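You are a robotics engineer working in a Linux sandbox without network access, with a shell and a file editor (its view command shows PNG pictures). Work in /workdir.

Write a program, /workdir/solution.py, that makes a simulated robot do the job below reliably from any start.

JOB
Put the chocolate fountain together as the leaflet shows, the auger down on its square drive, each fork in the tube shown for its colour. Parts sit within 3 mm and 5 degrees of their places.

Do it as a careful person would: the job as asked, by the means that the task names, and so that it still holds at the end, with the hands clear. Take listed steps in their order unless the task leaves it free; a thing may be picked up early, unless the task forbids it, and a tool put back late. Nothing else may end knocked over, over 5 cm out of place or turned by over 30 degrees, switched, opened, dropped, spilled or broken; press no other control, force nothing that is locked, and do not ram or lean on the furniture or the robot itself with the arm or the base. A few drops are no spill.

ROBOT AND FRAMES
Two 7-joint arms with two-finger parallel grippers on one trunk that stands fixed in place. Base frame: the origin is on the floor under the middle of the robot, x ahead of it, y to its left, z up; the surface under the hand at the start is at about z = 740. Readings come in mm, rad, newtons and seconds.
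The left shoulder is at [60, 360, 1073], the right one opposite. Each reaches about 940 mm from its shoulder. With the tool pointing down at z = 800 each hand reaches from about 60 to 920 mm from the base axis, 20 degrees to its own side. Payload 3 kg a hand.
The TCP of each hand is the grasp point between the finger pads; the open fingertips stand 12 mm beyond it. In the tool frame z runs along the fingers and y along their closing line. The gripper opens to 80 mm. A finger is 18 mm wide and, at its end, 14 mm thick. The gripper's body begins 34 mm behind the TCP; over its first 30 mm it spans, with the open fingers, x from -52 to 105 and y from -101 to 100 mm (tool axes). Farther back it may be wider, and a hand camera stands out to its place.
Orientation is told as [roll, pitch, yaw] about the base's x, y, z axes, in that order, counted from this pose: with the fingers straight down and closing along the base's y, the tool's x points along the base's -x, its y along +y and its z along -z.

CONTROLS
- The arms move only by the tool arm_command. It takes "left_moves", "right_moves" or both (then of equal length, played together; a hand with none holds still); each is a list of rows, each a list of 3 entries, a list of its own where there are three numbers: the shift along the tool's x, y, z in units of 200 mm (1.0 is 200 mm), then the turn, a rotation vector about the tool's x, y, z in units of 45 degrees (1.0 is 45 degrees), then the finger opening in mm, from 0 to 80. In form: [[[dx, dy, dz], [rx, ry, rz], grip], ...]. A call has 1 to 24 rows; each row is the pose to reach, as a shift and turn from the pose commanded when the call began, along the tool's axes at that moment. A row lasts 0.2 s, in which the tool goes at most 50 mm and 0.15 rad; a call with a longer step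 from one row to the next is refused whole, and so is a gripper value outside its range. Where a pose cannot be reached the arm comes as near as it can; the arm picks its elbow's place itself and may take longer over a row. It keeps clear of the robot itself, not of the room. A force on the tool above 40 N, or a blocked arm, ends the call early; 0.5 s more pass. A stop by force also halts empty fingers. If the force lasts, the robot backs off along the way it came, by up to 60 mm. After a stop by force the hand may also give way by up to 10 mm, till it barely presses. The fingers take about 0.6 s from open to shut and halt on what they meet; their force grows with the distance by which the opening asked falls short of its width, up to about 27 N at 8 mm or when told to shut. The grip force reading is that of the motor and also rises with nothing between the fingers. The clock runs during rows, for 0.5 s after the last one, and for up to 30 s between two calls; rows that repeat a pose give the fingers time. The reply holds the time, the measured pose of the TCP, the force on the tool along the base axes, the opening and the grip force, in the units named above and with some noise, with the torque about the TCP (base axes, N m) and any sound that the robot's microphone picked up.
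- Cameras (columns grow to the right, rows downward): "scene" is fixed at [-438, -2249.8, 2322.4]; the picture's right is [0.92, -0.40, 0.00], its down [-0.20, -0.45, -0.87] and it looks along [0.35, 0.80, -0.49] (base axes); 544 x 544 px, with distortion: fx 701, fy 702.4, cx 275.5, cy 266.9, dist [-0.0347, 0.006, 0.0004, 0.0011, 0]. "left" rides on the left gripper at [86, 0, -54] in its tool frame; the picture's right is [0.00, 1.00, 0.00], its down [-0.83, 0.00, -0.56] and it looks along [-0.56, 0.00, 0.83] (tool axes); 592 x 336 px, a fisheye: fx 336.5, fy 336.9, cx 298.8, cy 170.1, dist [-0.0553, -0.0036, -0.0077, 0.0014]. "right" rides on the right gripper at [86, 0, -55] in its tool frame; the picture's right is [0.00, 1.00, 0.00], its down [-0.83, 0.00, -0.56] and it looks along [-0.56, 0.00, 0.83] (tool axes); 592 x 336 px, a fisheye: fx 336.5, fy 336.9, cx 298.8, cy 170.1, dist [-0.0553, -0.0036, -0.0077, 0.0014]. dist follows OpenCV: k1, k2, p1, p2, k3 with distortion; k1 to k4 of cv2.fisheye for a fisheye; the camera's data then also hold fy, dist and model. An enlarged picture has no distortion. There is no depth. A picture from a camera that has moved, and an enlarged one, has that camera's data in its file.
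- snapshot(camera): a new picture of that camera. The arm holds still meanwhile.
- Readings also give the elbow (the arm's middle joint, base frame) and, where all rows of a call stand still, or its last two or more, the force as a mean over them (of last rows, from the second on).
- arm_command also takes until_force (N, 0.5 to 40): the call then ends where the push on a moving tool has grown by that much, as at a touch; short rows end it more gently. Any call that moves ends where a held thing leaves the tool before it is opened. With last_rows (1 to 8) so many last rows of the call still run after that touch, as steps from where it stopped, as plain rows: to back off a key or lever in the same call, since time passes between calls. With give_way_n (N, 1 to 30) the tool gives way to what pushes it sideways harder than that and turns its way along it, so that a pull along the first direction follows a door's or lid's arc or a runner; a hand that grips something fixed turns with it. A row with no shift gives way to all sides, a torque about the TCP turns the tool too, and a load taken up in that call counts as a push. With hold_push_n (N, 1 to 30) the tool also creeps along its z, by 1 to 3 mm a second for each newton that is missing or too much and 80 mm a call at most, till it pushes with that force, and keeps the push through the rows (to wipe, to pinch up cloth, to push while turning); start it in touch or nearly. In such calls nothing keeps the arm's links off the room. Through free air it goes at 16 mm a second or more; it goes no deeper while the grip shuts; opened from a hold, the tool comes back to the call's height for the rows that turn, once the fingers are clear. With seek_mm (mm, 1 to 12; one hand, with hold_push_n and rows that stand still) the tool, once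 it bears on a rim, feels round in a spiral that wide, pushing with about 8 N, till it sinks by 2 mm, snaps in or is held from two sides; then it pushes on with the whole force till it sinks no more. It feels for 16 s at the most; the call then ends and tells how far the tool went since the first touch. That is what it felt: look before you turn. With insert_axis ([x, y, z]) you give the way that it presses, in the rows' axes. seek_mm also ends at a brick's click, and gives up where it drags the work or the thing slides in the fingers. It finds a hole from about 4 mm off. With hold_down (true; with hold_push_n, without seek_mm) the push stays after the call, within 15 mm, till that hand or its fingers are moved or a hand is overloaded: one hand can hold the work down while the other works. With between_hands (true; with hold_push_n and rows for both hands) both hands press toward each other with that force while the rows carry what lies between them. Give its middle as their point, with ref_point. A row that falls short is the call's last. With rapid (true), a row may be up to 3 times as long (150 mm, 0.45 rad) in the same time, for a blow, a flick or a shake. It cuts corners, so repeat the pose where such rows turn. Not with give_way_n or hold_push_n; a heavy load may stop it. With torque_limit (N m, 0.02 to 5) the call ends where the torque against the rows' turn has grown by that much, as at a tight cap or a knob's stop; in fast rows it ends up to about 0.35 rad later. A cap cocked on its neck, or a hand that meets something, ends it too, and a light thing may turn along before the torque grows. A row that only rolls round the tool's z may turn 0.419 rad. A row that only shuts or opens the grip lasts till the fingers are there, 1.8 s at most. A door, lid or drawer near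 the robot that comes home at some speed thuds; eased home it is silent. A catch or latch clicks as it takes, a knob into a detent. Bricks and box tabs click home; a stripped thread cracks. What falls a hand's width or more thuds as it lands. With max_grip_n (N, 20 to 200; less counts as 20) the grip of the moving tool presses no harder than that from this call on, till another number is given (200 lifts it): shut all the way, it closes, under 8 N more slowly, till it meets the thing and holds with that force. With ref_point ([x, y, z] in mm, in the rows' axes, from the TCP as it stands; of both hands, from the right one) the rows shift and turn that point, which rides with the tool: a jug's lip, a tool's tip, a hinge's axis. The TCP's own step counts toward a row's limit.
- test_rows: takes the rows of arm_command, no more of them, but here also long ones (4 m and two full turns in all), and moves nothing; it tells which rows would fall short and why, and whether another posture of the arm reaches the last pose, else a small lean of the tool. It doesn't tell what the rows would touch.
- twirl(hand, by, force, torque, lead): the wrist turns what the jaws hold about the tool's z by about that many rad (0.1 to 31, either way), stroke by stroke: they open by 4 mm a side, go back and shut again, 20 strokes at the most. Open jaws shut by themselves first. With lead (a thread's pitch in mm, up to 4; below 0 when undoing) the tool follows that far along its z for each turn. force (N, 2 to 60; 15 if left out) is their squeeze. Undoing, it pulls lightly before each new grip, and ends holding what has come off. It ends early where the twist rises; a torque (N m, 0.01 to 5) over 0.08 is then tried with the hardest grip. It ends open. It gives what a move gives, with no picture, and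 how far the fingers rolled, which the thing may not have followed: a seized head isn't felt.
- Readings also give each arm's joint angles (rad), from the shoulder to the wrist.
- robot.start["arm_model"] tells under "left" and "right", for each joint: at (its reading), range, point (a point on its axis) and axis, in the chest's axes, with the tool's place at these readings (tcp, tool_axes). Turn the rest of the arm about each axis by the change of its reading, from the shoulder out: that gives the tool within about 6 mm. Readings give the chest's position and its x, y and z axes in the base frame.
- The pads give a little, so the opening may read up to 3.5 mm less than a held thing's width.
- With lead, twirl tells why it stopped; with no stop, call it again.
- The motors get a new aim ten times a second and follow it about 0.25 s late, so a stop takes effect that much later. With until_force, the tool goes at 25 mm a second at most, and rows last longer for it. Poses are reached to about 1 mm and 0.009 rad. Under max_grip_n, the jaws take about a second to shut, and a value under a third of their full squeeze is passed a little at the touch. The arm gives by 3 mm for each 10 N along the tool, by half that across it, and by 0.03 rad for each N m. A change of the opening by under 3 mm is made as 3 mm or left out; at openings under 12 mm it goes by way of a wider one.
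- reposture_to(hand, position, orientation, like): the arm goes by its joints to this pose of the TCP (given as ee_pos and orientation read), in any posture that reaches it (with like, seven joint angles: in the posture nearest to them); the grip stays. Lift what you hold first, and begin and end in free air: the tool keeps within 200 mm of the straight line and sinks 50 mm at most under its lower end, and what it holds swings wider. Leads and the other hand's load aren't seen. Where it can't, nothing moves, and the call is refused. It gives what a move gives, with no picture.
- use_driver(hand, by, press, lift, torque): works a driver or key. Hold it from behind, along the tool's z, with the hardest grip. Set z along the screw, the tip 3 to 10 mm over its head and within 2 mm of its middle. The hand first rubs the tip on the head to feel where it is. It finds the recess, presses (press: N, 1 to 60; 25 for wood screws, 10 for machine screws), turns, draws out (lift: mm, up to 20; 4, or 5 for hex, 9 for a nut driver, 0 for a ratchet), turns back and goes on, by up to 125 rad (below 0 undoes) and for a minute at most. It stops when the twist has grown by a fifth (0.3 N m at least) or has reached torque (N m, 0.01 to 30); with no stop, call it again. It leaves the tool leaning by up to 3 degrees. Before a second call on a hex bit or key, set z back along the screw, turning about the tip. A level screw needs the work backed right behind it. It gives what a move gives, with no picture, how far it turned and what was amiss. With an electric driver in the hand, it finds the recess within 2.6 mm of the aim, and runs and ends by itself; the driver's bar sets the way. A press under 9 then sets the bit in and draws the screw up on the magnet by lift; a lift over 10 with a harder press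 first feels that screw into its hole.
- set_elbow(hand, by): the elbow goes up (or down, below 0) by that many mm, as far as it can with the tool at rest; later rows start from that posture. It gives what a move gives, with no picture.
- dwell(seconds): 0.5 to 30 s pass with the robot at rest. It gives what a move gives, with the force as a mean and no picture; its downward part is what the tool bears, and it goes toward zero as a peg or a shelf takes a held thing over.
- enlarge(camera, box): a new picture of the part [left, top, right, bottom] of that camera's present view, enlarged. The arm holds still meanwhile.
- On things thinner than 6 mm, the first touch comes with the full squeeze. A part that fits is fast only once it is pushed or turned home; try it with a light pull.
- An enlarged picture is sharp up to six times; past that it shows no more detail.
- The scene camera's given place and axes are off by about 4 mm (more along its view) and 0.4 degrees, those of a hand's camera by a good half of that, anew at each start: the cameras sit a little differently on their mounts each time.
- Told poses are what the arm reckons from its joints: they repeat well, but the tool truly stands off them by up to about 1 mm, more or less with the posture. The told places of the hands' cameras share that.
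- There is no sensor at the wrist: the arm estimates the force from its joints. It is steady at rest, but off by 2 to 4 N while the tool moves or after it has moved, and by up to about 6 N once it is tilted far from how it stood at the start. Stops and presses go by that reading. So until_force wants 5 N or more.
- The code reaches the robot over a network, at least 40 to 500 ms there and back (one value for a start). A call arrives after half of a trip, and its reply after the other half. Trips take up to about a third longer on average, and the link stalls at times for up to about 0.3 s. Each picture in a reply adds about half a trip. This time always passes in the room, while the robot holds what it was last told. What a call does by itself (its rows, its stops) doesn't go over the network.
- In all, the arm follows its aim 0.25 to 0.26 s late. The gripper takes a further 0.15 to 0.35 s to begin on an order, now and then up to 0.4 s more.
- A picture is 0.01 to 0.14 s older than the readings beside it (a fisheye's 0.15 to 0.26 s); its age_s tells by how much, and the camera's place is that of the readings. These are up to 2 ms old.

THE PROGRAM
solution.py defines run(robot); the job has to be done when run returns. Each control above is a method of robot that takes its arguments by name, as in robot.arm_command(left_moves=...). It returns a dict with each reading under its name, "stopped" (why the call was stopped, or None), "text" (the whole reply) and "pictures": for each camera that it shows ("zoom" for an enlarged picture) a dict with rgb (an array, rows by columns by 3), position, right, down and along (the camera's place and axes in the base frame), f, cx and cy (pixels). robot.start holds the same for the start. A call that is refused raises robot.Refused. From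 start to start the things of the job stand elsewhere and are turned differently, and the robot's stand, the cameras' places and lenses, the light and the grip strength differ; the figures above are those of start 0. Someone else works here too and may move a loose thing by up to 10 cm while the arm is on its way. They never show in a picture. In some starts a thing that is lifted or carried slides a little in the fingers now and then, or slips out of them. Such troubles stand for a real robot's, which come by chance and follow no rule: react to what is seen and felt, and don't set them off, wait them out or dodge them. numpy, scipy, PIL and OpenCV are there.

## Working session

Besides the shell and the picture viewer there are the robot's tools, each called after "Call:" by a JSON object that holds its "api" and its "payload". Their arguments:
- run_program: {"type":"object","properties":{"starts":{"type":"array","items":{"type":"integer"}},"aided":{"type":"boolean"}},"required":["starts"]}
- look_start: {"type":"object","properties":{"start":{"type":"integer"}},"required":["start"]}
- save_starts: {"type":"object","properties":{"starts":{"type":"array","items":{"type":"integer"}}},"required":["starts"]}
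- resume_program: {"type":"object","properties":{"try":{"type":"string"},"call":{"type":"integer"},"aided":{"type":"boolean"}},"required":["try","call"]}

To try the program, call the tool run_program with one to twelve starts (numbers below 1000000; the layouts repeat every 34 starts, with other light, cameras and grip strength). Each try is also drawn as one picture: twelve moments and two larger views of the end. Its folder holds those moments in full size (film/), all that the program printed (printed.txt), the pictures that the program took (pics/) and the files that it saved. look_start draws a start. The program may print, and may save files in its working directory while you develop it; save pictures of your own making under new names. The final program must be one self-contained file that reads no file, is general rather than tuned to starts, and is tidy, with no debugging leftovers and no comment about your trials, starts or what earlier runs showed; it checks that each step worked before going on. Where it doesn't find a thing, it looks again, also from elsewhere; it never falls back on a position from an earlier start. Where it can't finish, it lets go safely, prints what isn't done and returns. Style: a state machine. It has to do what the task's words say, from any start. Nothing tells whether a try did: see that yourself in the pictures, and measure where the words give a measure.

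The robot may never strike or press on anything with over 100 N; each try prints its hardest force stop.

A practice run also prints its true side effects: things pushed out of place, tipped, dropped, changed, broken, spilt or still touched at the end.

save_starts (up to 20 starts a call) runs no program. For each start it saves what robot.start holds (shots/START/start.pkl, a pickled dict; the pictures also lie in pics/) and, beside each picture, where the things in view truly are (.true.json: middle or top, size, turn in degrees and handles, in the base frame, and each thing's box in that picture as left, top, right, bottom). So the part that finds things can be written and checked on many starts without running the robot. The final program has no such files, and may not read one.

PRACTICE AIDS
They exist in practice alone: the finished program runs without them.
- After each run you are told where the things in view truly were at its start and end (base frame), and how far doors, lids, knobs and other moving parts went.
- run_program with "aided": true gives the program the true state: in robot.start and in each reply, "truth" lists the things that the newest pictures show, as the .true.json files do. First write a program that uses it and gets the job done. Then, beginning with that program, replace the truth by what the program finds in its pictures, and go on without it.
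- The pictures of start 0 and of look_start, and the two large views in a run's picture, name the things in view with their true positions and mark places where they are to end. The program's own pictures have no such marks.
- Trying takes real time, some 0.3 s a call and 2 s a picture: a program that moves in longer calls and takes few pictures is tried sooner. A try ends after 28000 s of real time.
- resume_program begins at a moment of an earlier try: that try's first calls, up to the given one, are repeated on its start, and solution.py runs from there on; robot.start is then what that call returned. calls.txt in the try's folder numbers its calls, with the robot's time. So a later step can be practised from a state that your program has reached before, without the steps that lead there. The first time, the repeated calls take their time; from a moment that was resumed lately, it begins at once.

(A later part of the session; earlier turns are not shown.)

```bash
cd /workdir; cat src/a_head.py src/b_geom.py
```

```text
"""Assembles the chocolate fountain of the leaflet with two arms.

Lengths are in mm and angles in degrees. A pose is [x, y, z, yaw, pitch] of the TCP: the fingers
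always close along a level line, yaw is the heading from the hand's camera to the TCP (it is not
wrapped, so it also tells how far the wrist is wound), and a positive pitch raises the camera.
"""
import contextlib
import functools
import itertools
from collections import Counter, namedtuple

import cv2
import numpy as np
from scipy.ndimage import minimum_filter1d
from scipy.optimize import least_squares
from scipy.sparse.csgraph import dijkstra
from scipy.spatial.transform import Rotation

HANDS = ("left", "right")
OTHER = {"left": "right", "right": "left"}
SIDE = {"left": 1.0, "right": -1.0}
AXES = np.eye(3)
UP = AXES[2]
TABLE = 740.0

# A hand's camera in the tool's axes: its place, and a line of sight that passes clear of the fingers.
CAMERA, SIGHT = np.array([86.0, 0.0, -54.0]), np.array([-0.5, 0.0, 0.866])


class Trouble(Exception):
    """A step has not worked out."""


# ------------------------------------------------------------------------------------- the kit

# Heights count from a thing's foot. width: what the fingers close on, with their tips depth below its top.
# body: (radius, from, to, and maybe x, y) of the cylinders that enclose it. section: (radius, height) along
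# its surface, up the outside. marks: the rings that show from afar. holds: (depth, width) of other places to grip;
# a width below 0 is the opening at which the fingers brace it from within.
Kind = namedtuple("Kind", "height width depth body section marks holds", defaults=[()] * 4)

TUBE_PLACES = [(126.0, y) for y in (57.0, 19.0, -19.0, -57.0)]
TUBE_TOP = 94.0


def tier(height, skirt):
    shares = np.linspace(1, 0, 6)
    dome = np.stack([22.55 + (skirt - 22.55) * shares, (height - 12) * (1 - shares ** 1.7)], -1)
    inside = (dome * [0.85, 0.9])[:0:-1]
    return Kind(height, 45.0, 11.0, ((skirt, 0, 12), (0.8 * skirt, 12, 22), (23, 22, height)),
                ((19.15, height - 1), *inside, *dome, (22.55, height), (19.15, height), (19.15, height - 1)),
                ((19.2, height), (skirt, 0)), ((14, -6.0),))


KINDS = {
    "base": Kind(100.0, 0.0, 0.0, ((76, 0, 40), (72, 40, 85), (15, 85, 115), (14, 14, 65, 0, -76),
                                   *((8, 0, TUBE_TOP, *place) for place in TUBE_PLACES),
                                   *((36, 0, 14, x, y) for x in (-55, 60, 117) for y in (-55, 55))),
                 ((0, 85), (14.4, 85), (14.4, 97), (12.4, 100), (0, 100)), ((15, 97), (64, 85))),
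    "basin": Kind(30.0, 36.4, 13.0, ((75, 0, 15), (95, 15, 40)),
                  ((15.2, 0), (62, 0), (74, 6), (86, 20), (94.4, 40), (92.2, 40), (83, 22), (72, 9), (60, 3), (22.5, 3),
                   (22.5, 16), (18.7, 16), (18.5, 26), (17.4, 30), (15.2, 30), (15.2, 1)), ((93.2, 40), (93.2, 40), (15, 30))),
    "riser": Kind(69.0, 36.4, 22.0, ((23, 0, 40), (19, 40, 69)),
                  ((19.2, 14), (19.2, 0), (22.5, 0), (22.5, 40), (18.5, 40), (18.5, 66), (17.5, 69), (15.3, 69), (15.3, 14)),
                  ((15, 69), (15, 69), (22.5, 40)), ((55, 45), (42, 45), (14, 36.4))),
    "large": tier(36.0, 66.0),
    "medium": tier(34.0, 53.0),
    "small": tier(33.0, 40.0),
    "crown": Kind(33.0, 57.0, 14.0, ((23, 0, 20), (29, 20, 33)),
                  ((19.2, 14), (19.2, 0), (22.5, 0), (22.5, 18), (29.05, 33), (27.35, 33), (21, 20), (19.2, 14)),
                  ((28.3, 33),), ((33, 45),)),
    "auger": Kind(205.0, 14.0, 17.0, ((14, 0, 170), (7, 170, 205)),
                  ((0, 0), (7.4, 0), (7.4, 21), (5.5, 25), (5.5, 179), (7, 180.5), (7, 202), (6.4, 204.4), (0, 204.4)),
                  holds=((12, 14),)),
    "fork": Kind(144.0, 13.0, 17.0, ((3.5, 0, 74), (6.5, 74, 144)), ((1.8, 23), (1.8, 61)),
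                 holds=((50, 13), (58, 13), (30, 13), (9, 13))),
    "pot": Kind(75.0, 0.0, 0.0, ((26, 0, 15), (19, 15, 75)), ((26, 0), (26, 3), (18.6, 30), (18.6, 75), (16, 75), (16, 8)), ((17, 75), (26, 2))),
    "tube": Kind(0.0, 0.0, 0.0, (), ((8, -3), (8, 0), (5.5, 0), (5.5, -3))),
}
TIERS = ("large", "medium", "small")
HOLLOW, SLIM = ("basin", "riser", "crown", *TIERS), ("auger", "fork")
LYING_TILTS = {"riser": 90.0, "crown": 79.0, "small": 118.0, "auger": 90.0, "fork": 90.0}
HANDLE_LENGTH = 70.0
FORK_BEDS = (20.0, 6.5)
POT_FLOOR = 8.0
FLIGHT_RADIUS, FLIGHT_THICKNESS, FLIGHT_PITCH, FLIGHT_TOP, FLIGHT_TURNS = 13.8, 1.6, 25.83, -36.4, 6

# The leaflet's steps: each part, and how high over the table its top stands once it is seated.
STEPS = (("basin", 115.0), ("riser", 170.0), ("large", 157.0), ("riser", 226.0), ("medium", 213.0),
         ("riser", 282.0), ("small", 269.0), ("auger", 304.0), ("crown", 302.0))

# The leaflet leans on its stand. Its plan shows the forks in a column, the one at the base's +y on top.
LEAFLET_WIDTH, LEAFLET_LENGTH, LEAFLET_DEPTH, LEAFLET_LEAN = 420.0, 297.0, 193.0, 27.0
MARKS_ASIDE, MARKS_UP = 155.0, np.array([68.7, 54.4, 40.1, 25.9])

# The hues of the handles, and of what else lies about.
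COLOURS = {"red": (1.95, -1.36), "yellow": (2.15, 1.36), "green": (0.1, 1.76), "blue": (-1.1, 0.0)}
NEUTRALS = {"wood": (0.8, 0.2), "dark wood": (1.4, 0.16), "steel": (0.15, 0.1)}


# ------------------------------------------------------------------------------------ geometry

def norm(v):
    return np.linalg.norm(v, axis=-1)


def unit(v):
    return v / np.maximum(norm(v), 1e-9)[..., None]


def dot(a, b):
    return (a * b).sum(-1)


def wrap(angle, period=360.0):
    return (angle + period / 2) % period - period / 2


def heading(yaw):
    a = np.radians(yaw)
    return np.stack([np.cos(a), np.sin(a), 0 * a], -1)


def bearing(v):
    return np.degrees(np.arctan2(v[..., 1], v[..., 0]))


def tilted(tilt, yaw):
    """The direction that leans from the vertical toward a heading."""
    tilt = np.radians(tilt)[..., None]
    return np.sin(tilt) * heading(yaw) + np.cos(tilt) * UP


def turned(yaw):
    return Rotation.from_euler("z", yaw, degrees=True).as_matrix()


def frame_about(up, ahead):
    """Axes as columns, with z along up and x as near to ahead as can be."""
    side = unit(np.cross(up, ahead))
    return np.stack([np.cross(side, up), side, up], -1)


def leaning(up):
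    """Axes as columns, with z along up and y level."""
    return frame_about(up, UP + 1e-4 * AXES[0])


def pose_of(tcp, yaw, pitch):
    """A pose, or an array of them."""
    return np.stack(np.broadcast_arrays(*np.moveaxis(np.asarray(tcp, float), -1, 0), yaw, pitch), -1)


def tool_axes(pose):
    """The tool's x, y and z as columns."""
    ahead, pitch = heading(pose[..., 3]), np.radians(pose[..., 4])[..., None]
    return np.stack([UP * np.sin(pitch) - ahead * np.cos(pitch), heading(pose[..., 3] + 90),
                     -UP * np.cos(pitch) - ahead * np.sin(pitch)], -1)


def shifted(pose, shift):
    return pose_of(pose[..., :3] + shift, pose[..., 3], pose[..., 4])


def backed(pose, by=55.0):
    """The pose from which a hand looks at what it is about to grip, and to which it draws back."""
    return shifted(pose, -by * tool_axes(pose)[..., 2])


def sampled(image, pixels):
    """A picture's values at places given as column and row."""
    count = pixels.size // 2
    grid = np.zeros((count // 2048 + 1, 2048, 2), np.float32)
    grid.reshape(-1, 2)[:count] = pixels.reshape(-1, 2)
    values = cv2.remap(image, grid, None, cv2.INTER_LINEAR, borderMode=cv2.BORDER_REPLICATE)
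    return values.reshape(grid.size // 2, -1)[:count].reshape(pixels.shape[:-1] + image.shape[2:])


def shoulder(hand):
    return np.array([60.0, 360.0 * SIDE[hand], 1073.0])


# -------------------------------------------------------------------------------------- things

# A wire is a pair of arrays: points on a thing's edges, and the directions along them. What shows
# depends on the eye, which is given in the thing's own axes.
GRAZING = -0.6


def circle(radius, height, count):
    angles = np.arange(count) * 360.0 / count
    return radius * heading(angles) + height * UP, heading(angles + 90)


def segment(a, b, count):
    return np.linspace(a, b, count), np.tile(unit(b - a), (count, 1))


def joined(wires):
    return tuple(np.concatenate(part) for part in zip(*wires))


@functools.cache
def section_field(kind):
    """How far places lie outside a kind's section, two to the mm from 100 under its foot."""
    corners = (np.array(KINDS[kind].section) + [0, 100]) * 2
    solid = cv2.fillPoly(np.zeros((800, 400), np.uint8), [corners.round().astype(np.int32)], 1)
    return (cv2.distanceTransform(1 - solid, cv2.DIST_L2, 5) - cv2.distanceTransform(solid, cv2.DIST_L2, 5) + solid) / 2


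def section_distance(kind, points):
    return sampled(section_field(kind), 2 * np.stack([np.hypot(points[..., 0], points[..., 1]), points[..., 2] + 100], -1))


def rays(points, eye):
    return points[:, None] + np.arange(2, 140, 1.2)[:, None] * unit(eye - points)[:, None]


def turned_wire(kind, eye):
    """The creases and the outline of a kind's section, as far as it doesn't hide them itself."""
    section, height = np.array(KINDS[kind].section, float), KINDS[kind].height
    steps, eye = np.diff(section, axis=0), eye + height * UP
    sharp = dot(unit(steps[1:]), unit(steps[:-1])) < 0.85
    wires = [circle(radius, z, int(np.clip(3 * radius, 24, 48))) for radius, z in section[1:-1][sharp]]
    for start, step in zip(section, steps):
        count = 1 + int(norm(step) / 3.5)
        r, z = (start + (np.arange(count)[:, None] + 0.5) / count * step).T
        grazing = (r + step[0] / (step[1] or 1e-9) * (eye[2] - z)) / (norm(eye[:2]) + 1e-9)
        r, z, aside = r[np.abs(grazing) < 1], z[np.abs(grazing) < 1], np.degrees(np.arccos(grazing[np.abs(grazing) < 1]))
        for out in (heading(bearing(eye) - aside), heading(bearing(eye) + aside)):
            points = r[:, None] * out + z[:, None] * UP
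            wires.append((points, unit(np.cross(step[1] * out - step[0] * UP, eye - points))))
    points, along = joined(wires)
    shown = section_distance(kind, rays(points, eye)).min(1) > GRAZING
    return points[shown] - height * UP, along[shown]


def rod(a, b, radius, eye, count=8):
    along = unit(b - a)
    toward = eye - a - along * dot(eye - a, along)
    near = min(radius / norm(toward), 0.9)
    sides = [radius * (near * unit(toward) + way * np.sqrt(1 - near ** 2) * np.cross(along, unit(toward))) for way in (-1, 1)]
    return joined(segment(a + side, b + side, count) for side in sides)


def tube_wires():
    rims = [circle(radius, TUBE_TOP - KINDS["base"].height, 24) for radius, _ in KINDS["tube"].section[1:-1]]
    return [(points + np.r_[place, 0], along) for place in TUBE_PLACES for points, along in rims]


def auger_wire(eye):
    """The auger's core and the rim of its flight, a right-handed screw that ends on top along x, as far as they show."""
    angles = -np.arange(0, 360 * FLIGHT_TURNS, 9.0)
    rim = FLIGHT_RADIUS * heading(angles) + UP * (FLIGHT_TOP + FLIGHT_PITCH * angles / 360)[:, None]
    along = unit(2 * np.pi * FLIGHT_RADIUS * heading(angles + 90) + FLIGHT_PITCH * UP)
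    points, along = joined([turned_wire("auger", eye), (rim, along), (rim - FLIGHT_THICKNESS * UP, along)])
    sight = np.concatenate([points[:, None], rays(points, eye)], 1)
    turns = (sight[..., 2] + FLIGHT_THICKNESS / 2 - FLIGHT_TOP) / FLIGHT_PITCH
    within = (norm(sight[..., :2]) < FLIGHT_RADIUS - 0.3) & (turns < 0.05) & (turns > -FLIGHT_TURNS - 0.05)
    crossed = np.diff(np.floor(turns - np.unwrap(bearing(sight), period=360) / 360)) != 0
    shown = ~(crossed & within[:, 1:]).any(1) & (section_distance("auger", sight + KINDS["auger"].height * UP).min(1) > GRAZING)
    return points[shown], along[shown]


def tine_wires(eye):
    return [rod(np.array([0, 2.9 * way, -128.0]), np.array([0, 2.7 * way, -141.0]), 0.65, eye, 3) for way in (-1, 1)]


def handle_wires(eye):
    """The outline of a fork's handle, a rounded square bar."""
    rounding, middle = 3.5, -HANDLE_LENGTH / 2 * UP
    half = np.array([KINDS["fork"].width, KINDS["fork"].width, HANDLE_LENGTH]) / 2
    corners = (half - rounding) * np.array(list(itertools.product((-1, 1), repeat=3))) + middle
    seen = (corners - eye) @ frame_about(unit(middle - eye), np.array([0.3, 1.0, 0.2]))
    outline = corners[cv2.convexHull((seen[:, :2] / seen[:, 2:]).astype(np.float32), returnPoints=False)[:, 0]]
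    wires = []
    for a, b in zip(outline, np.roll(outline, 1, 0)):
        out = unit(np.cross(b - a, a - eye))
        out *= rounding * np.sign(dot(out, a - middle))
        wires.append(segment(a + out, b + out, 20 if norm(b - a) > 20 else 8))
    return wires


def name_of(kind, colour=None):
    return f"{colour} fork" if colour else f"{kind} tier" if kind in TIERS else kind


class Thing:
    """Something of the kit, placed by the middle of its top and by its axes, with z from foot to top."""

    def __init__(self, kind, top, axes=AXES, colour=None):
        self.kind, self.top, self.axes, self.colour = kind, np.asarray(top, float), axes, colour
        self.shape, self.up = KINDS[kind], axes[:, 2]
        self.foot = self.top - self.shape.height * self.up
        self.middle, self.tilt = (self.top + self.foot) / 2, np.degrees(np.arccos(np.clip(self.up[2], -1, 1)))
        self.lying = abs(self.up[2]) < 0.7
        self.inspected = False
        self.name = name_of(kind, colour)

    def at(self, top, axes=None):
        return Thing(self.kind, top, self.axes if axes is None else axes, self.colour)

    def laid(self, middle, up, spin=0.0):
        """The thing with its middle at a place and its top toward up."""
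        return self.at(middle + self.shape.height / 2 * up, leaning(up) @ turned(spin))

    def stood(self, place, up):
        """The thing on the table at a place, with its top toward up."""
        return self.laid(np.r_[place[:2], TABLE + self.drop(up)], up)

    def resting_tilts(self):
        return [0.0, 180.0] * (self.kind in HOLLOW) + ([LYING_TILTS[self.kind]] if self.kind in LYING_TILTS else [])

    def resting_tilt(self):
        return min(self.resting_tilts(), key=lambda tilt: abs(tilt - self.tilt))

    def rests_on_table(self):
        return abs(self.tilt - self.resting_tilt()) < 6 and abs(self.middle[2] - self.drop(self.up) - TABLE) < 4.5

    def into(self, origin, axes):
        return self.at((self.top - origin) @ axes, axes.T @ self.axes)

    def out_of(self, origin, axes):
        return self.at(origin + axes @ self.top, axes @ self.axes)

    def wire(self, camera, among=()):
        """The edges that show from a place, in the base frame, without those that other things hide."""
        eye = (camera - self.top) @ self.axes
        wires = [auger_wire(eye) if self.kind == "auger" else turned_wire(self.kind, eye)]
        if self.kind == "base":
            wires += tube_wires()
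        elif self.kind == "fork":
            wires += handle_wires(eye) + tine_wires(eye)
        points, along = (part @ self.axes.T for part in joined(wires))
        sight, shown = rays(self.top + points, camera), np.ones(len(points), bool)
        for other in among:
            if norm(other.top - self.top) > 0.01:
                shown &= other.distance(sight).min(1) > GRAZING
        shown |= shown.sum() < 12
        return self.top + points[shown], along[shown]

    def distance(self, points):
        points = ((points - self.foot) @ self.axes).astype(np.float32)
        if self.kind in HOLLOW:
            return section_distance(self.kind, points)
        (x, y, z), least = np.moveaxis(points, -1, 0), np.inf
        for radius, low, high, *aside in self.shape.body:
            a, b = (np.hypot(x - aside[0], y - aside[1]) if aside else np.hypot(x, y)) - radius, np.maximum(low - z, z - high)
            least = np.minimum(least, np.hypot(np.maximum(a, 0), np.maximum(b, 0)) + np.minimum(np.maximum(a, b), 0))
        return least

    def drop(self, up):
        """How far it reaches under its middle when its top is toward up."""
        outline = self.shape.section if self.kind in HOLLOW else [(r, z) for r, *ends in self.shape.body for z in ends]
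        radius, height = np.array(outline, float).T
        return (radius * norm(up[..., :2])[..., None] + (self.shape.height / 2 - height) * up[..., 2:]).max(-1)

    def balls(self):
        """Balls (x, y, z, radius) along the edges of its body."""
        balls = []
        for radius, low, high, *aside in self.shape.body:
            size = min(radius if radius < 15 else 7.0, (high - low) / 2)
            for z in np.linspace(low + size, high - size, 1 + int((high - low) / 18)):
                ring = circle(radius - size, z, 1 + int((radius - size) / 4))[0] + np.r_[aside or (0, 0), 0]
                balls += [np.r_[self.foot + self.axes @ point, size] for point in ring]
        return np.array(balls)
```

```bash
cd /workdir; cat src/c_view.py
```

```text
# ------------------------------------------------------------------------------------ pictures

class View:
    """A picture of a hand's camera. mount: the camera's shift and turn from where it is told to be."""

    def __init__(self, picture, tcp, axes, opening, mount):
        self.picture, self.tcp, self.tool = picture, tcp, axes
        self.rgb = np.asarray(picture["rgb"])
        self.focal = np.array([picture["f"], picture.get("fy", picture["f"])])
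        self.centre = np.array([picture["cx"], picture["cy"]])
        self.remount(mount)
        self.log = np.log(cv2.GaussianBlur(self.rgb.astype(np.float32), (0, 0), 0.7) + 8)
        self.open, self.blurred = self._beside_fingers(opening), {}

    def remount(self, mount):
        told = np.array([self.picture[k] for k in ("right", "down", "along")], float).T
        self.place = np.asarray(self.picture["position"], float) + told @ mount[:3]
        self.axes = told @ Rotation.from_rotvec(np.radians(mount[3:])).as_matrix()

    def project(self, points):
        p = (points - self.place) @ self.axes
        if self.picture.get("model") != "fisheye":
            return p[..., :2] / np.maximum(p[..., 2:], 1.0) * self.focal + self.centre
        off = norm(p[..., :2])[..., None] + 1e-9
        angle = np.minimum(np.arctan2(off, p[..., 2:]), 1.3)
        k, a = self.picture["dist"], angle * angle
        return angle * (1 + a * (k[0] + a * (k[1] + a * (k[2] + a * k[3])))) * p[..., :2] / off * self.focal + self.centre

    def scale(self, point):
        """Pixels per mm at a point."""
        return self.focal[0] / norm(point - self.place)

    def sees(self, pixels):
        return sampled(self.open, pixels) > 0.99

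    def edges(self, blur):
        """Edges as doubled directions; their length nears 1 as the contrast grows."""
        blur = max(round(blur * 2) / 2, 0.8)
        if blur not in self.blurred:
            t = doubled_edges(cv2.GaussianBlur(features(self.log), (0, 0), blur))
            contrast = np.sqrt(norm(t)) * 2.5 * np.hypot(blur, 1.2)
            self.blurred[blur] = (unit(t) * (self.open * contrast / (contrast + 0.15))[..., None]).astype(np.float32)
        return self.blurred[blur]

    def covered_by(self, things):
        """The pixels that these things take up."""
        mask = np.zeros_like(self.open)
        for thing in things:
            for radius, low, high, *aside in thing.shape.body:
                rims = np.concatenate([circle(radius + 4, z, 20)[0] for z in (low - 2, high + 2)]) + np.r_[aside or (0, 0), 0]
                self._fill(mask, thing.foot + rims @ thing.axes.T, 1.0)
        return mask

    def _fill(self, mask, points, value):
        cv2.fillConvexPoly(mask, cv2.convexHull(np.clip(self.project(points), -2e4, 2e4).astype(np.int32)), value)

    def _beside_fingers(self, opening):
        mask = np.zeros(self.rgb.shape[:2], np.float32)
        mask[2:-2, 2:-2] = 1
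        sections = ((13, -1, 15), (-11, -1, 16), (-24, 7, 27), (-40, 7, 27))
        for side in (-1, 1):
            for pair in zip(sections, sections[1:]):
                corners = np.array([[x, side * (opening / 2 + y), z] for z, *ys in pair for y in ys for x in (-11, 11)])
                self._fill(mask, self.tcp + corners @ self.tool.T, 0.0)
        return mask


def features(log):
    """Brightness, warmth (red over blue) and greenness of a picture in log colours."""
    mix = np.array([[0.35, 1.5, -0.75], [0.45, 0.0, 1.5], [0.2, -1.5, -0.75]], np.float32)
    return log @ mix


def hue(log):
    return features(log)[..., 1:] * np.float32([1, 2])


def tint(log, colour):
    """From -1 to 1: how much nearer a pixel is to this handle colour than to any other colour."""
    hues = hue(log)
    gaps = {name: norm(hues - np.float32(value)) for name, value in {**COLOURS, **NEUTRALS}.items()}
    own = gaps.pop(colour)
    other = np.min(list(gaps.values()), 0)
    return (other - own) / (other + own)


def doubled_edges(image):
    """For each pixel its squared gradient, as a vector at twice its angle."""
    gx, gy = (cv2.Sobel(image, -1, *order) / 8 for order in ((1, 0), (0, 1)))
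    return np.stack([dot(gx, gx) - dot(gy, gy), 2 * dot(gx, gy)], -1)


Fit = namedtuple("Fit", "thing score")


def fit(view, thing, shifts, turns=(), pivot=None, among=()):
    """Lays a thing on the edges of a view. It may go by each of the shifts and turns (base axes), either way."""
    moves = np.array([np.r_[shift, 0, 0, 0] for shift in shifts] + [np.r_[0, 0, 0, np.radians(turn)] for turn in turns])
    pivot = thing.top if pivot is None else pivot
    points, along = thing.wire(view.place, among)
    scale, chance = view.scale(points.mean(0)), np.random.default_rng(0)

    def placed(amounts, at=points):
        change = np.atleast_2d(amounts) @ moves
        turn = Rotation.from_rotvec(change[:, 3:]).as_matrix()
        return view.project(pivot + change[:, None, :3] + (at - pivot) @ turn.transpose(0, 2, 1))

    def linear(amounts):
        pixels = placed(amounts)[0]
        normal = unit(placed(amounts, points + 0.1 * along)[0] - pixels)[:, ::-1] * [1, -1]
        rates = dot(placed(amounts + 0.01 * np.eye(len(moves))) - pixels, normal).T * 100 / scale
        return pixels, normal, np.stack([normal[:, 0] ** 2 - normal[:, 1] ** 2, 2 * normal[:, 0] * normal[:, 1]], -1), rates

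    kept = np.zeros((1, len(moves)))
    for blur, count, spread in ((0.7, 1500 * len(moves), None), (0.45, 2000, 0.8), (0.25, 1000, 0.35)):
        _, _, doubled, rates = linear(kept[0])
        if spread is None:
            trials = chance.uniform(-1, 1, (count, len(moves)))
        else:
            shape = np.linalg.inv(rates.T @ rates / len(rates) / spread ** 2 + 9 * np.eye(len(moves)))
            trials = kept[np.arange(count) % len(kept)] + chance.multivariate_normal(0 * kept[0], shape, count)
        trials, some = np.clip(np.r_[kept, trials], -1, 1), slice(None, None, 1 + len(points) // 150)
        scores = dot(sampled(view.edges(blur * scale), placed(trials, points[some])), doubled[some]).mean(1)
        kept = trials[np.argsort(0.01 * dot(trials, trials) - scores)[:count // 100]]

    amounts, edges = kept[0], view.edges(0.15 * scale)
    for window in (0.6, 0.5, 0.4, 0.4):
        pixels, normal, doubled, rates = linear(amounts)
        offsets = np.linspace(-window, window, 25)
        strength = dot(sampled(edges, pixels[:, None] + scale * offsets[:, None] * normal[:, None]), doubled[:, None])
        off = offsets[strength.argmax(1)]
        weight = np.maximum(strength.max(1), 0) ** 2 * (np.abs(off) < window) / (1 + (off / 0.25) ** 2)
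        weight *= 600 / (weight.sum() + 1)
        amounts = amounts + np.linalg.solve(rates.T * weight @ rates + 4 * np.eye(len(moves)), rates.T @ (weight * off) - 4 * amounts)
    seen = view.sees(pixels)
    change = amounts @ moves
    moved = thing.at(thing.top - pivot).out_of(pivot + change[:3], Rotation.from_rotvec(change[3:]).as_matrix())
    return Fit(moved, float(strength[:, 6:-6].max(1).sum() / max(seen.sum(), 0.4 * len(seen))))


def best(options):
    """The fit or errand with the highest score."""
    return max(options, key=lambda option: option.score)


class Search:
    """Seeks a thing in any pose, in several views at once, by the edges that known things don't account for.

    A guess is the thing's middle, the way its top points, and its spin about that.
    """

    STEP, POINTS = 7.5, 56

    def __init__(self, views, thing, known):
        self.views, self.thing, self.known, self.chance = views, thing, known, np.random.default_rng(0)
        self.gates = [self._gate(view) for view in views]
        distance = np.clip(min(norm(view.place - thing.middle) for view in views), 220, 400)
        self.spins = np.arange(0.0, 360.0, 20.0) if thing.kind in SLIM else np.zeros(1)
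        outlines = [[self._outline(spin, slant, distance) for spin in self.spins] for slant in np.arange(0, 181, self.STEP)]
        self.points, self.doubled = np.moveaxis(np.array(outlines, np.complex64), 2, 0)

    def _outline(self, spin, slant, distance):
        """Points spread over its edges as they show from this side, and their doubled normals."""
        along, across, toward = Rotation.from_euler("yz", [slant, spin], degrees=True).as_matrix().T
        eye = distance * toward
        points, ways = self.thing.at(self.thing.shape.height / 2 * UP, AXES).wire(eye)
        flat, ahead = (p @ (1j * across - along) * distance / (distance - p @ toward) for p in (points, points + 0.1 * ways))
        chosen, apart = [], np.full(len(flat), np.inf)
        for _ in range(self.POINTS):
            chosen.append(apart.argmax())
            apart = np.minimum(apart, np.abs(flat - flat[chosen[-1]]))
        return flat[chosen], -np.exp(2j * np.angle(ahead - flat))[chosen]

    def _gate(self, view):
        """How much each pixel's edge counts: little on known things, and for a fork most beside its colour."""
        gate, reach = np.ones_like(view.open), 1 + 2 * int(1 + 2 * view.scale(self.thing.middle))
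        if self.thing.colour:
            return 0.4 + 0.6 * cv2.dilate(np.float32(tint(view.log, self.thing.colour) > 0.1), np.ones((reach, reach)))
        for other in self.known:
            points, ways = other.wire(view.place, self.known)
            half = 0.07 * norm(points - other.middle)[:, None] * ways
            strokes = np.clip(view.project(np.stack([points - half, points + half], 1)), -1e4, 1e4)
            cv2.polylines(gate, strokes.round().astype(np.int32), False, 0.3, reach)
        return gate

    def scores(self, guesses, blur):
        total, weight = np.zeros(len(guesses)), np.full(len(guesses), 0.15)
        for view, gate in zip(self.views, self.gates):
            inside = np.flatnonzero(view.sees(view.project(guesses[:, :3])))
            if not len(inside):
                continue
            image = np.dstack([view.edges(blur * np.median(view.scale(guesses[inside, :3]))) * gate[..., None], view.open])
            for some in np.array_split(inside, 1 + len(inside) // 20000):
                middle, up = guesses[some, :3], guesses[some, 3:6]
                toward = unit(view.place - middle)
                along, eye = unit(up - toward * dot(up, toward)[:, None]), (toward[:, None] @ leaning(up))[:, 0]
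                side = (np.rint(np.degrees(np.arccos(np.clip(eye[:, 2], -1, 1))) / self.STEP).astype(int),
                        np.rint((bearing(eye) - guesses[some, 6]) / 360 * len(self.spins)).astype(int) % len(self.spins))
                centre, a, b = ((view.project(middle + shift) @ [1, 1j])[:, None] for shift in (0, along, np.cross(along, toward)))
                pixels = np.complex64(centre) + np.complex64(a - centre) * self.points[side].real + np.complex64(b - centre) * self.points[side].imag
                x, y, seen = np.moveaxis(sampled(image, pixels.view(np.float32).reshape(len(some), -1, 2)), -1, 0)
                match = ((x - 1j * y) * self.doubled[side]).mean(1) * np.exp(2j * np.angle(a - centre))[:, 0]
                sharp = np.minimum(view.scale(middle), 1.0)
                total[some] += sharp * match.real
                weight[some] += sharp * seen.mean(1)
        return total / weight

    def _tolls(self, guesses):
        """For sinking into the table or a known thing, and less so for floating over them."""
        middle, up = guesses[:, :3], guesses[:, 3:6]
        core = np.concatenate([circle(0.75 * radius, (low + high - self.thing.shape.height) / 2, 6)[0] for radius, low, high in self.thing.shape.body])
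        points = middle[:, None] + core @ leaning(up).transpose(0, 2, 1)
        over = middle[:, 2] - self.thing.drop(up) - TABLE
        apart = np.min([other.distance(points).min(1) for other in self.known], 0)
        return 0.02 * np.maximum(-2 - np.minimum(over, apart), 0) + 0.002 * np.clip(np.minimum(over, apart - 15), 0, 40)

    def resting(self, places):
        """Guesses at these places: in the poses in which it rests on the table, or in any pose on top of things."""
        count, stable = len(places), self.thing.resting_tilts() + [LYING_TILTS.get(self.thing.kind, 0.0)] * 2
        askew = self.chance.random(count) < 0.5
        up = tilted(self.chance.choice(stable, count) + askew * self.chance.normal(0, 25, count), self.chance.uniform(0, 360, count))
        under = np.max([np.where(norm(places - other.middle[:2]) < other.shape.body[0][0] + 15, other.top[2] - TABLE, 15)
                        for other in self.known], 0)
        return np.c_[places, TABLE + self.thing.drop(up) + askew * under * self.chance.random(count), up, self.chance.uniform(0, 360, count)]

    def propped(self, count):
        """Guesses for a rod that sticks out over the rim of the seated basin, or leans on it."""
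        (radius, height), yaw = KINDS["basin"].marks[0], self.chance.uniform(0, 360, count)
        up = tilted(self.chance.uniform(25, 155, count), yaw + self.chance.normal(0, 35, count))
        over = STEPS[0][1] - KINDS["basin"].height + height + self.chance.uniform(6, 20, (count, 1))
        along = self.chance.uniform(-0.25, 0.25, (count, 1)) * self.thing.shape.height
        return np.c_[self.known[0].foot + radius * heading(yaw) + over * UP + along * up, up, self.chance.uniform(0, 360, count)]

    def around(self, guesses, spread, count):
        size = max(self.thing.shape.height / 2, *(body[0] for body in self.thing.shape.body))
        steps = self.chance.normal(0, spread, (count, 7)) * [1, 1, 1, 1 / size, 1 / size, 1 / size, 15]
        guesses = guesses[np.arange(count) % len(guesses)] + steps
        guesses[:, 3:6] = unit(guesses[:, 3:6])
        if self.thing.kind == "auger":
            screwed = self.chance.normal(0, 8, count) * (self.chance.random(count) < 0.3)
            guesses += screwed[:, None] * np.c_[guesses[:, 3:6], np.zeros((count, 3)), np.full(count, 360 / FLIGHT_PITCH)]
        return guesses

    def leads(self, guesses, blurs):
        """Fits at different places, the best first, from guesses that are sifted and refined at these blurs."""
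        for blur in blurs:
            scores = self.scores(guesses, blur)
            order = np.argsort(-scores)[:30000]
            guesses, scores, groups = guesses[order], scores[order] - self._tolls(guesses[order]), []
            while len(groups) < 24 and scores.max() > -1:
                near = np.flatnonzero(norm((guesses - guesses[scores.argmax()])[:, :6] * [1, 1, 1, 25, 25, 25]) < 25)
                groups.append((scores.max(), guesses[near[np.argsort(-scores[near])[:25]]]))
                scores[near] = -np.inf
            kept = np.concatenate([group for _, group in groups])
            guesses = np.r_[kept, self.around(kept, blur, 20000), self.around(kept, 0.4 * blur, 20000)]
        return [Fit(self.thing.laid(group[0, :3], group[0, 3:6], group[0, 6]), score) for score, group in groups]

    def nearby(self, spread):
        """Fits near the place where it is thought to be, the best first."""
        middle, up = self.thing.middle, self.thing.up
        guesses = np.r_[self.around(np.array([np.r_[middle, up, 0], np.r_[middle, -up, 0]]), 8.0, 40000),
                        self.resting(self.chance.normal(middle[:2], spread, (160000, 2))),
                        self.propped(200000 * (self.thing.kind in SLIM and norm((middle - self.known[0].top)[:2]) < 150))]
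        return self.leads(guesses, (2.5, 2.0, 1.5, 1.2, 1.0, 0.8, 0.6))


class Plan:
    """Several views laid on level planes: rows run along x and columns along y."""

    def __init__(self, views, low, high, step):
        self.views, self.low, self.step = views, np.asarray(low, float), step
        self.grid = np.stack(np.meshgrid(*(np.arange(a, b, step) for a, b in zip(low, high)), indexing="ij"), -1)
        self.fields = {}
        self.wood = np.median(np.concatenate([features(log)[weight > 0.3] for log, weight in self.layers(0.0)]), 0)

    def layers(self, height):
        points = np.concatenate([self.grid, np.full(self.grid.shape[:2] + (1,), TABLE + height)], -1)
        for view in self.views:
            pixels = view.project(points).astype(np.float32)
            steep = (view.place[2] - TABLE - height) / norm(points - view.place)
            yield sampled(view.log, pixels), (view.sees(pixels) * np.maximum(steep - 0.4, 0)).astype(np.float32)

    def field(self, height):
        """Edges at this height, as doubled directions of length up to 1, and how well each place is seen."""
        if height not in self.fields:
            edges = seen = 0
            for log, weight in self.layers(height):
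                t = doubled_edges(features(log)) * np.float32([-1, 1])
                edges = edges + t * (weight / (norm(t) + 0.05 ** 2))[..., None]
                seen = seen + weight
            self.fields[height] = edges, seen
        return self.fields[height]

    def ring(self, radius, height):
        """For each place, how much of a ring about it shows as an edge."""
        edges, seen = self.field(height)
        reach = int(radius / self.step) + 3
        x, y = np.mgrid[-reach:reach + 1, -reach:reach + 1] * self.step
        band = np.exp(-0.5 * ((np.hypot(x, y) - radius) / (0.7 * self.step)) ** 2).astype(np.float32)
        band /= band.sum()
        angle = 2 * np.arctan2(y, x)

        def summed(image, kernel):
            return cv2.filter2D(image, -1, kernel.astype(np.float32), borderType=cv2.BORDER_CONSTANT)
        return (summed(edges[..., 0], band * np.cos(angle)) + summed(edges[..., 1], band * np.sin(angle))) / (summed(seen, band) + 0.12)

    def score(self, kind, lift=0.0):
        """For each place, how well an upright thing of this kind shows there, with its foot lift over the table."""
        return np.mean([self.ring(radius, height + lift) for radius, height in KINDS[kind].marks], 0)

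    def share(self, height, test):
        """For each place, the share of the views in which test(log colours) holds."""
        hits = seen = 0
        for log, weight in self.layers(height):
            hits, seen = hits + weight * test(log), seen + weight
        return hits / (seen + 0.02)

    def at(self, image, points):
        return sampled(np.asarray(image, np.float32), ((points[..., :2] - self.low) / self.step)[..., ::-1])

    def peak(self, image):
        index = np.unravel_index(np.argmax(image), image.shape)
        return self.grid[index], float(image[index])
```

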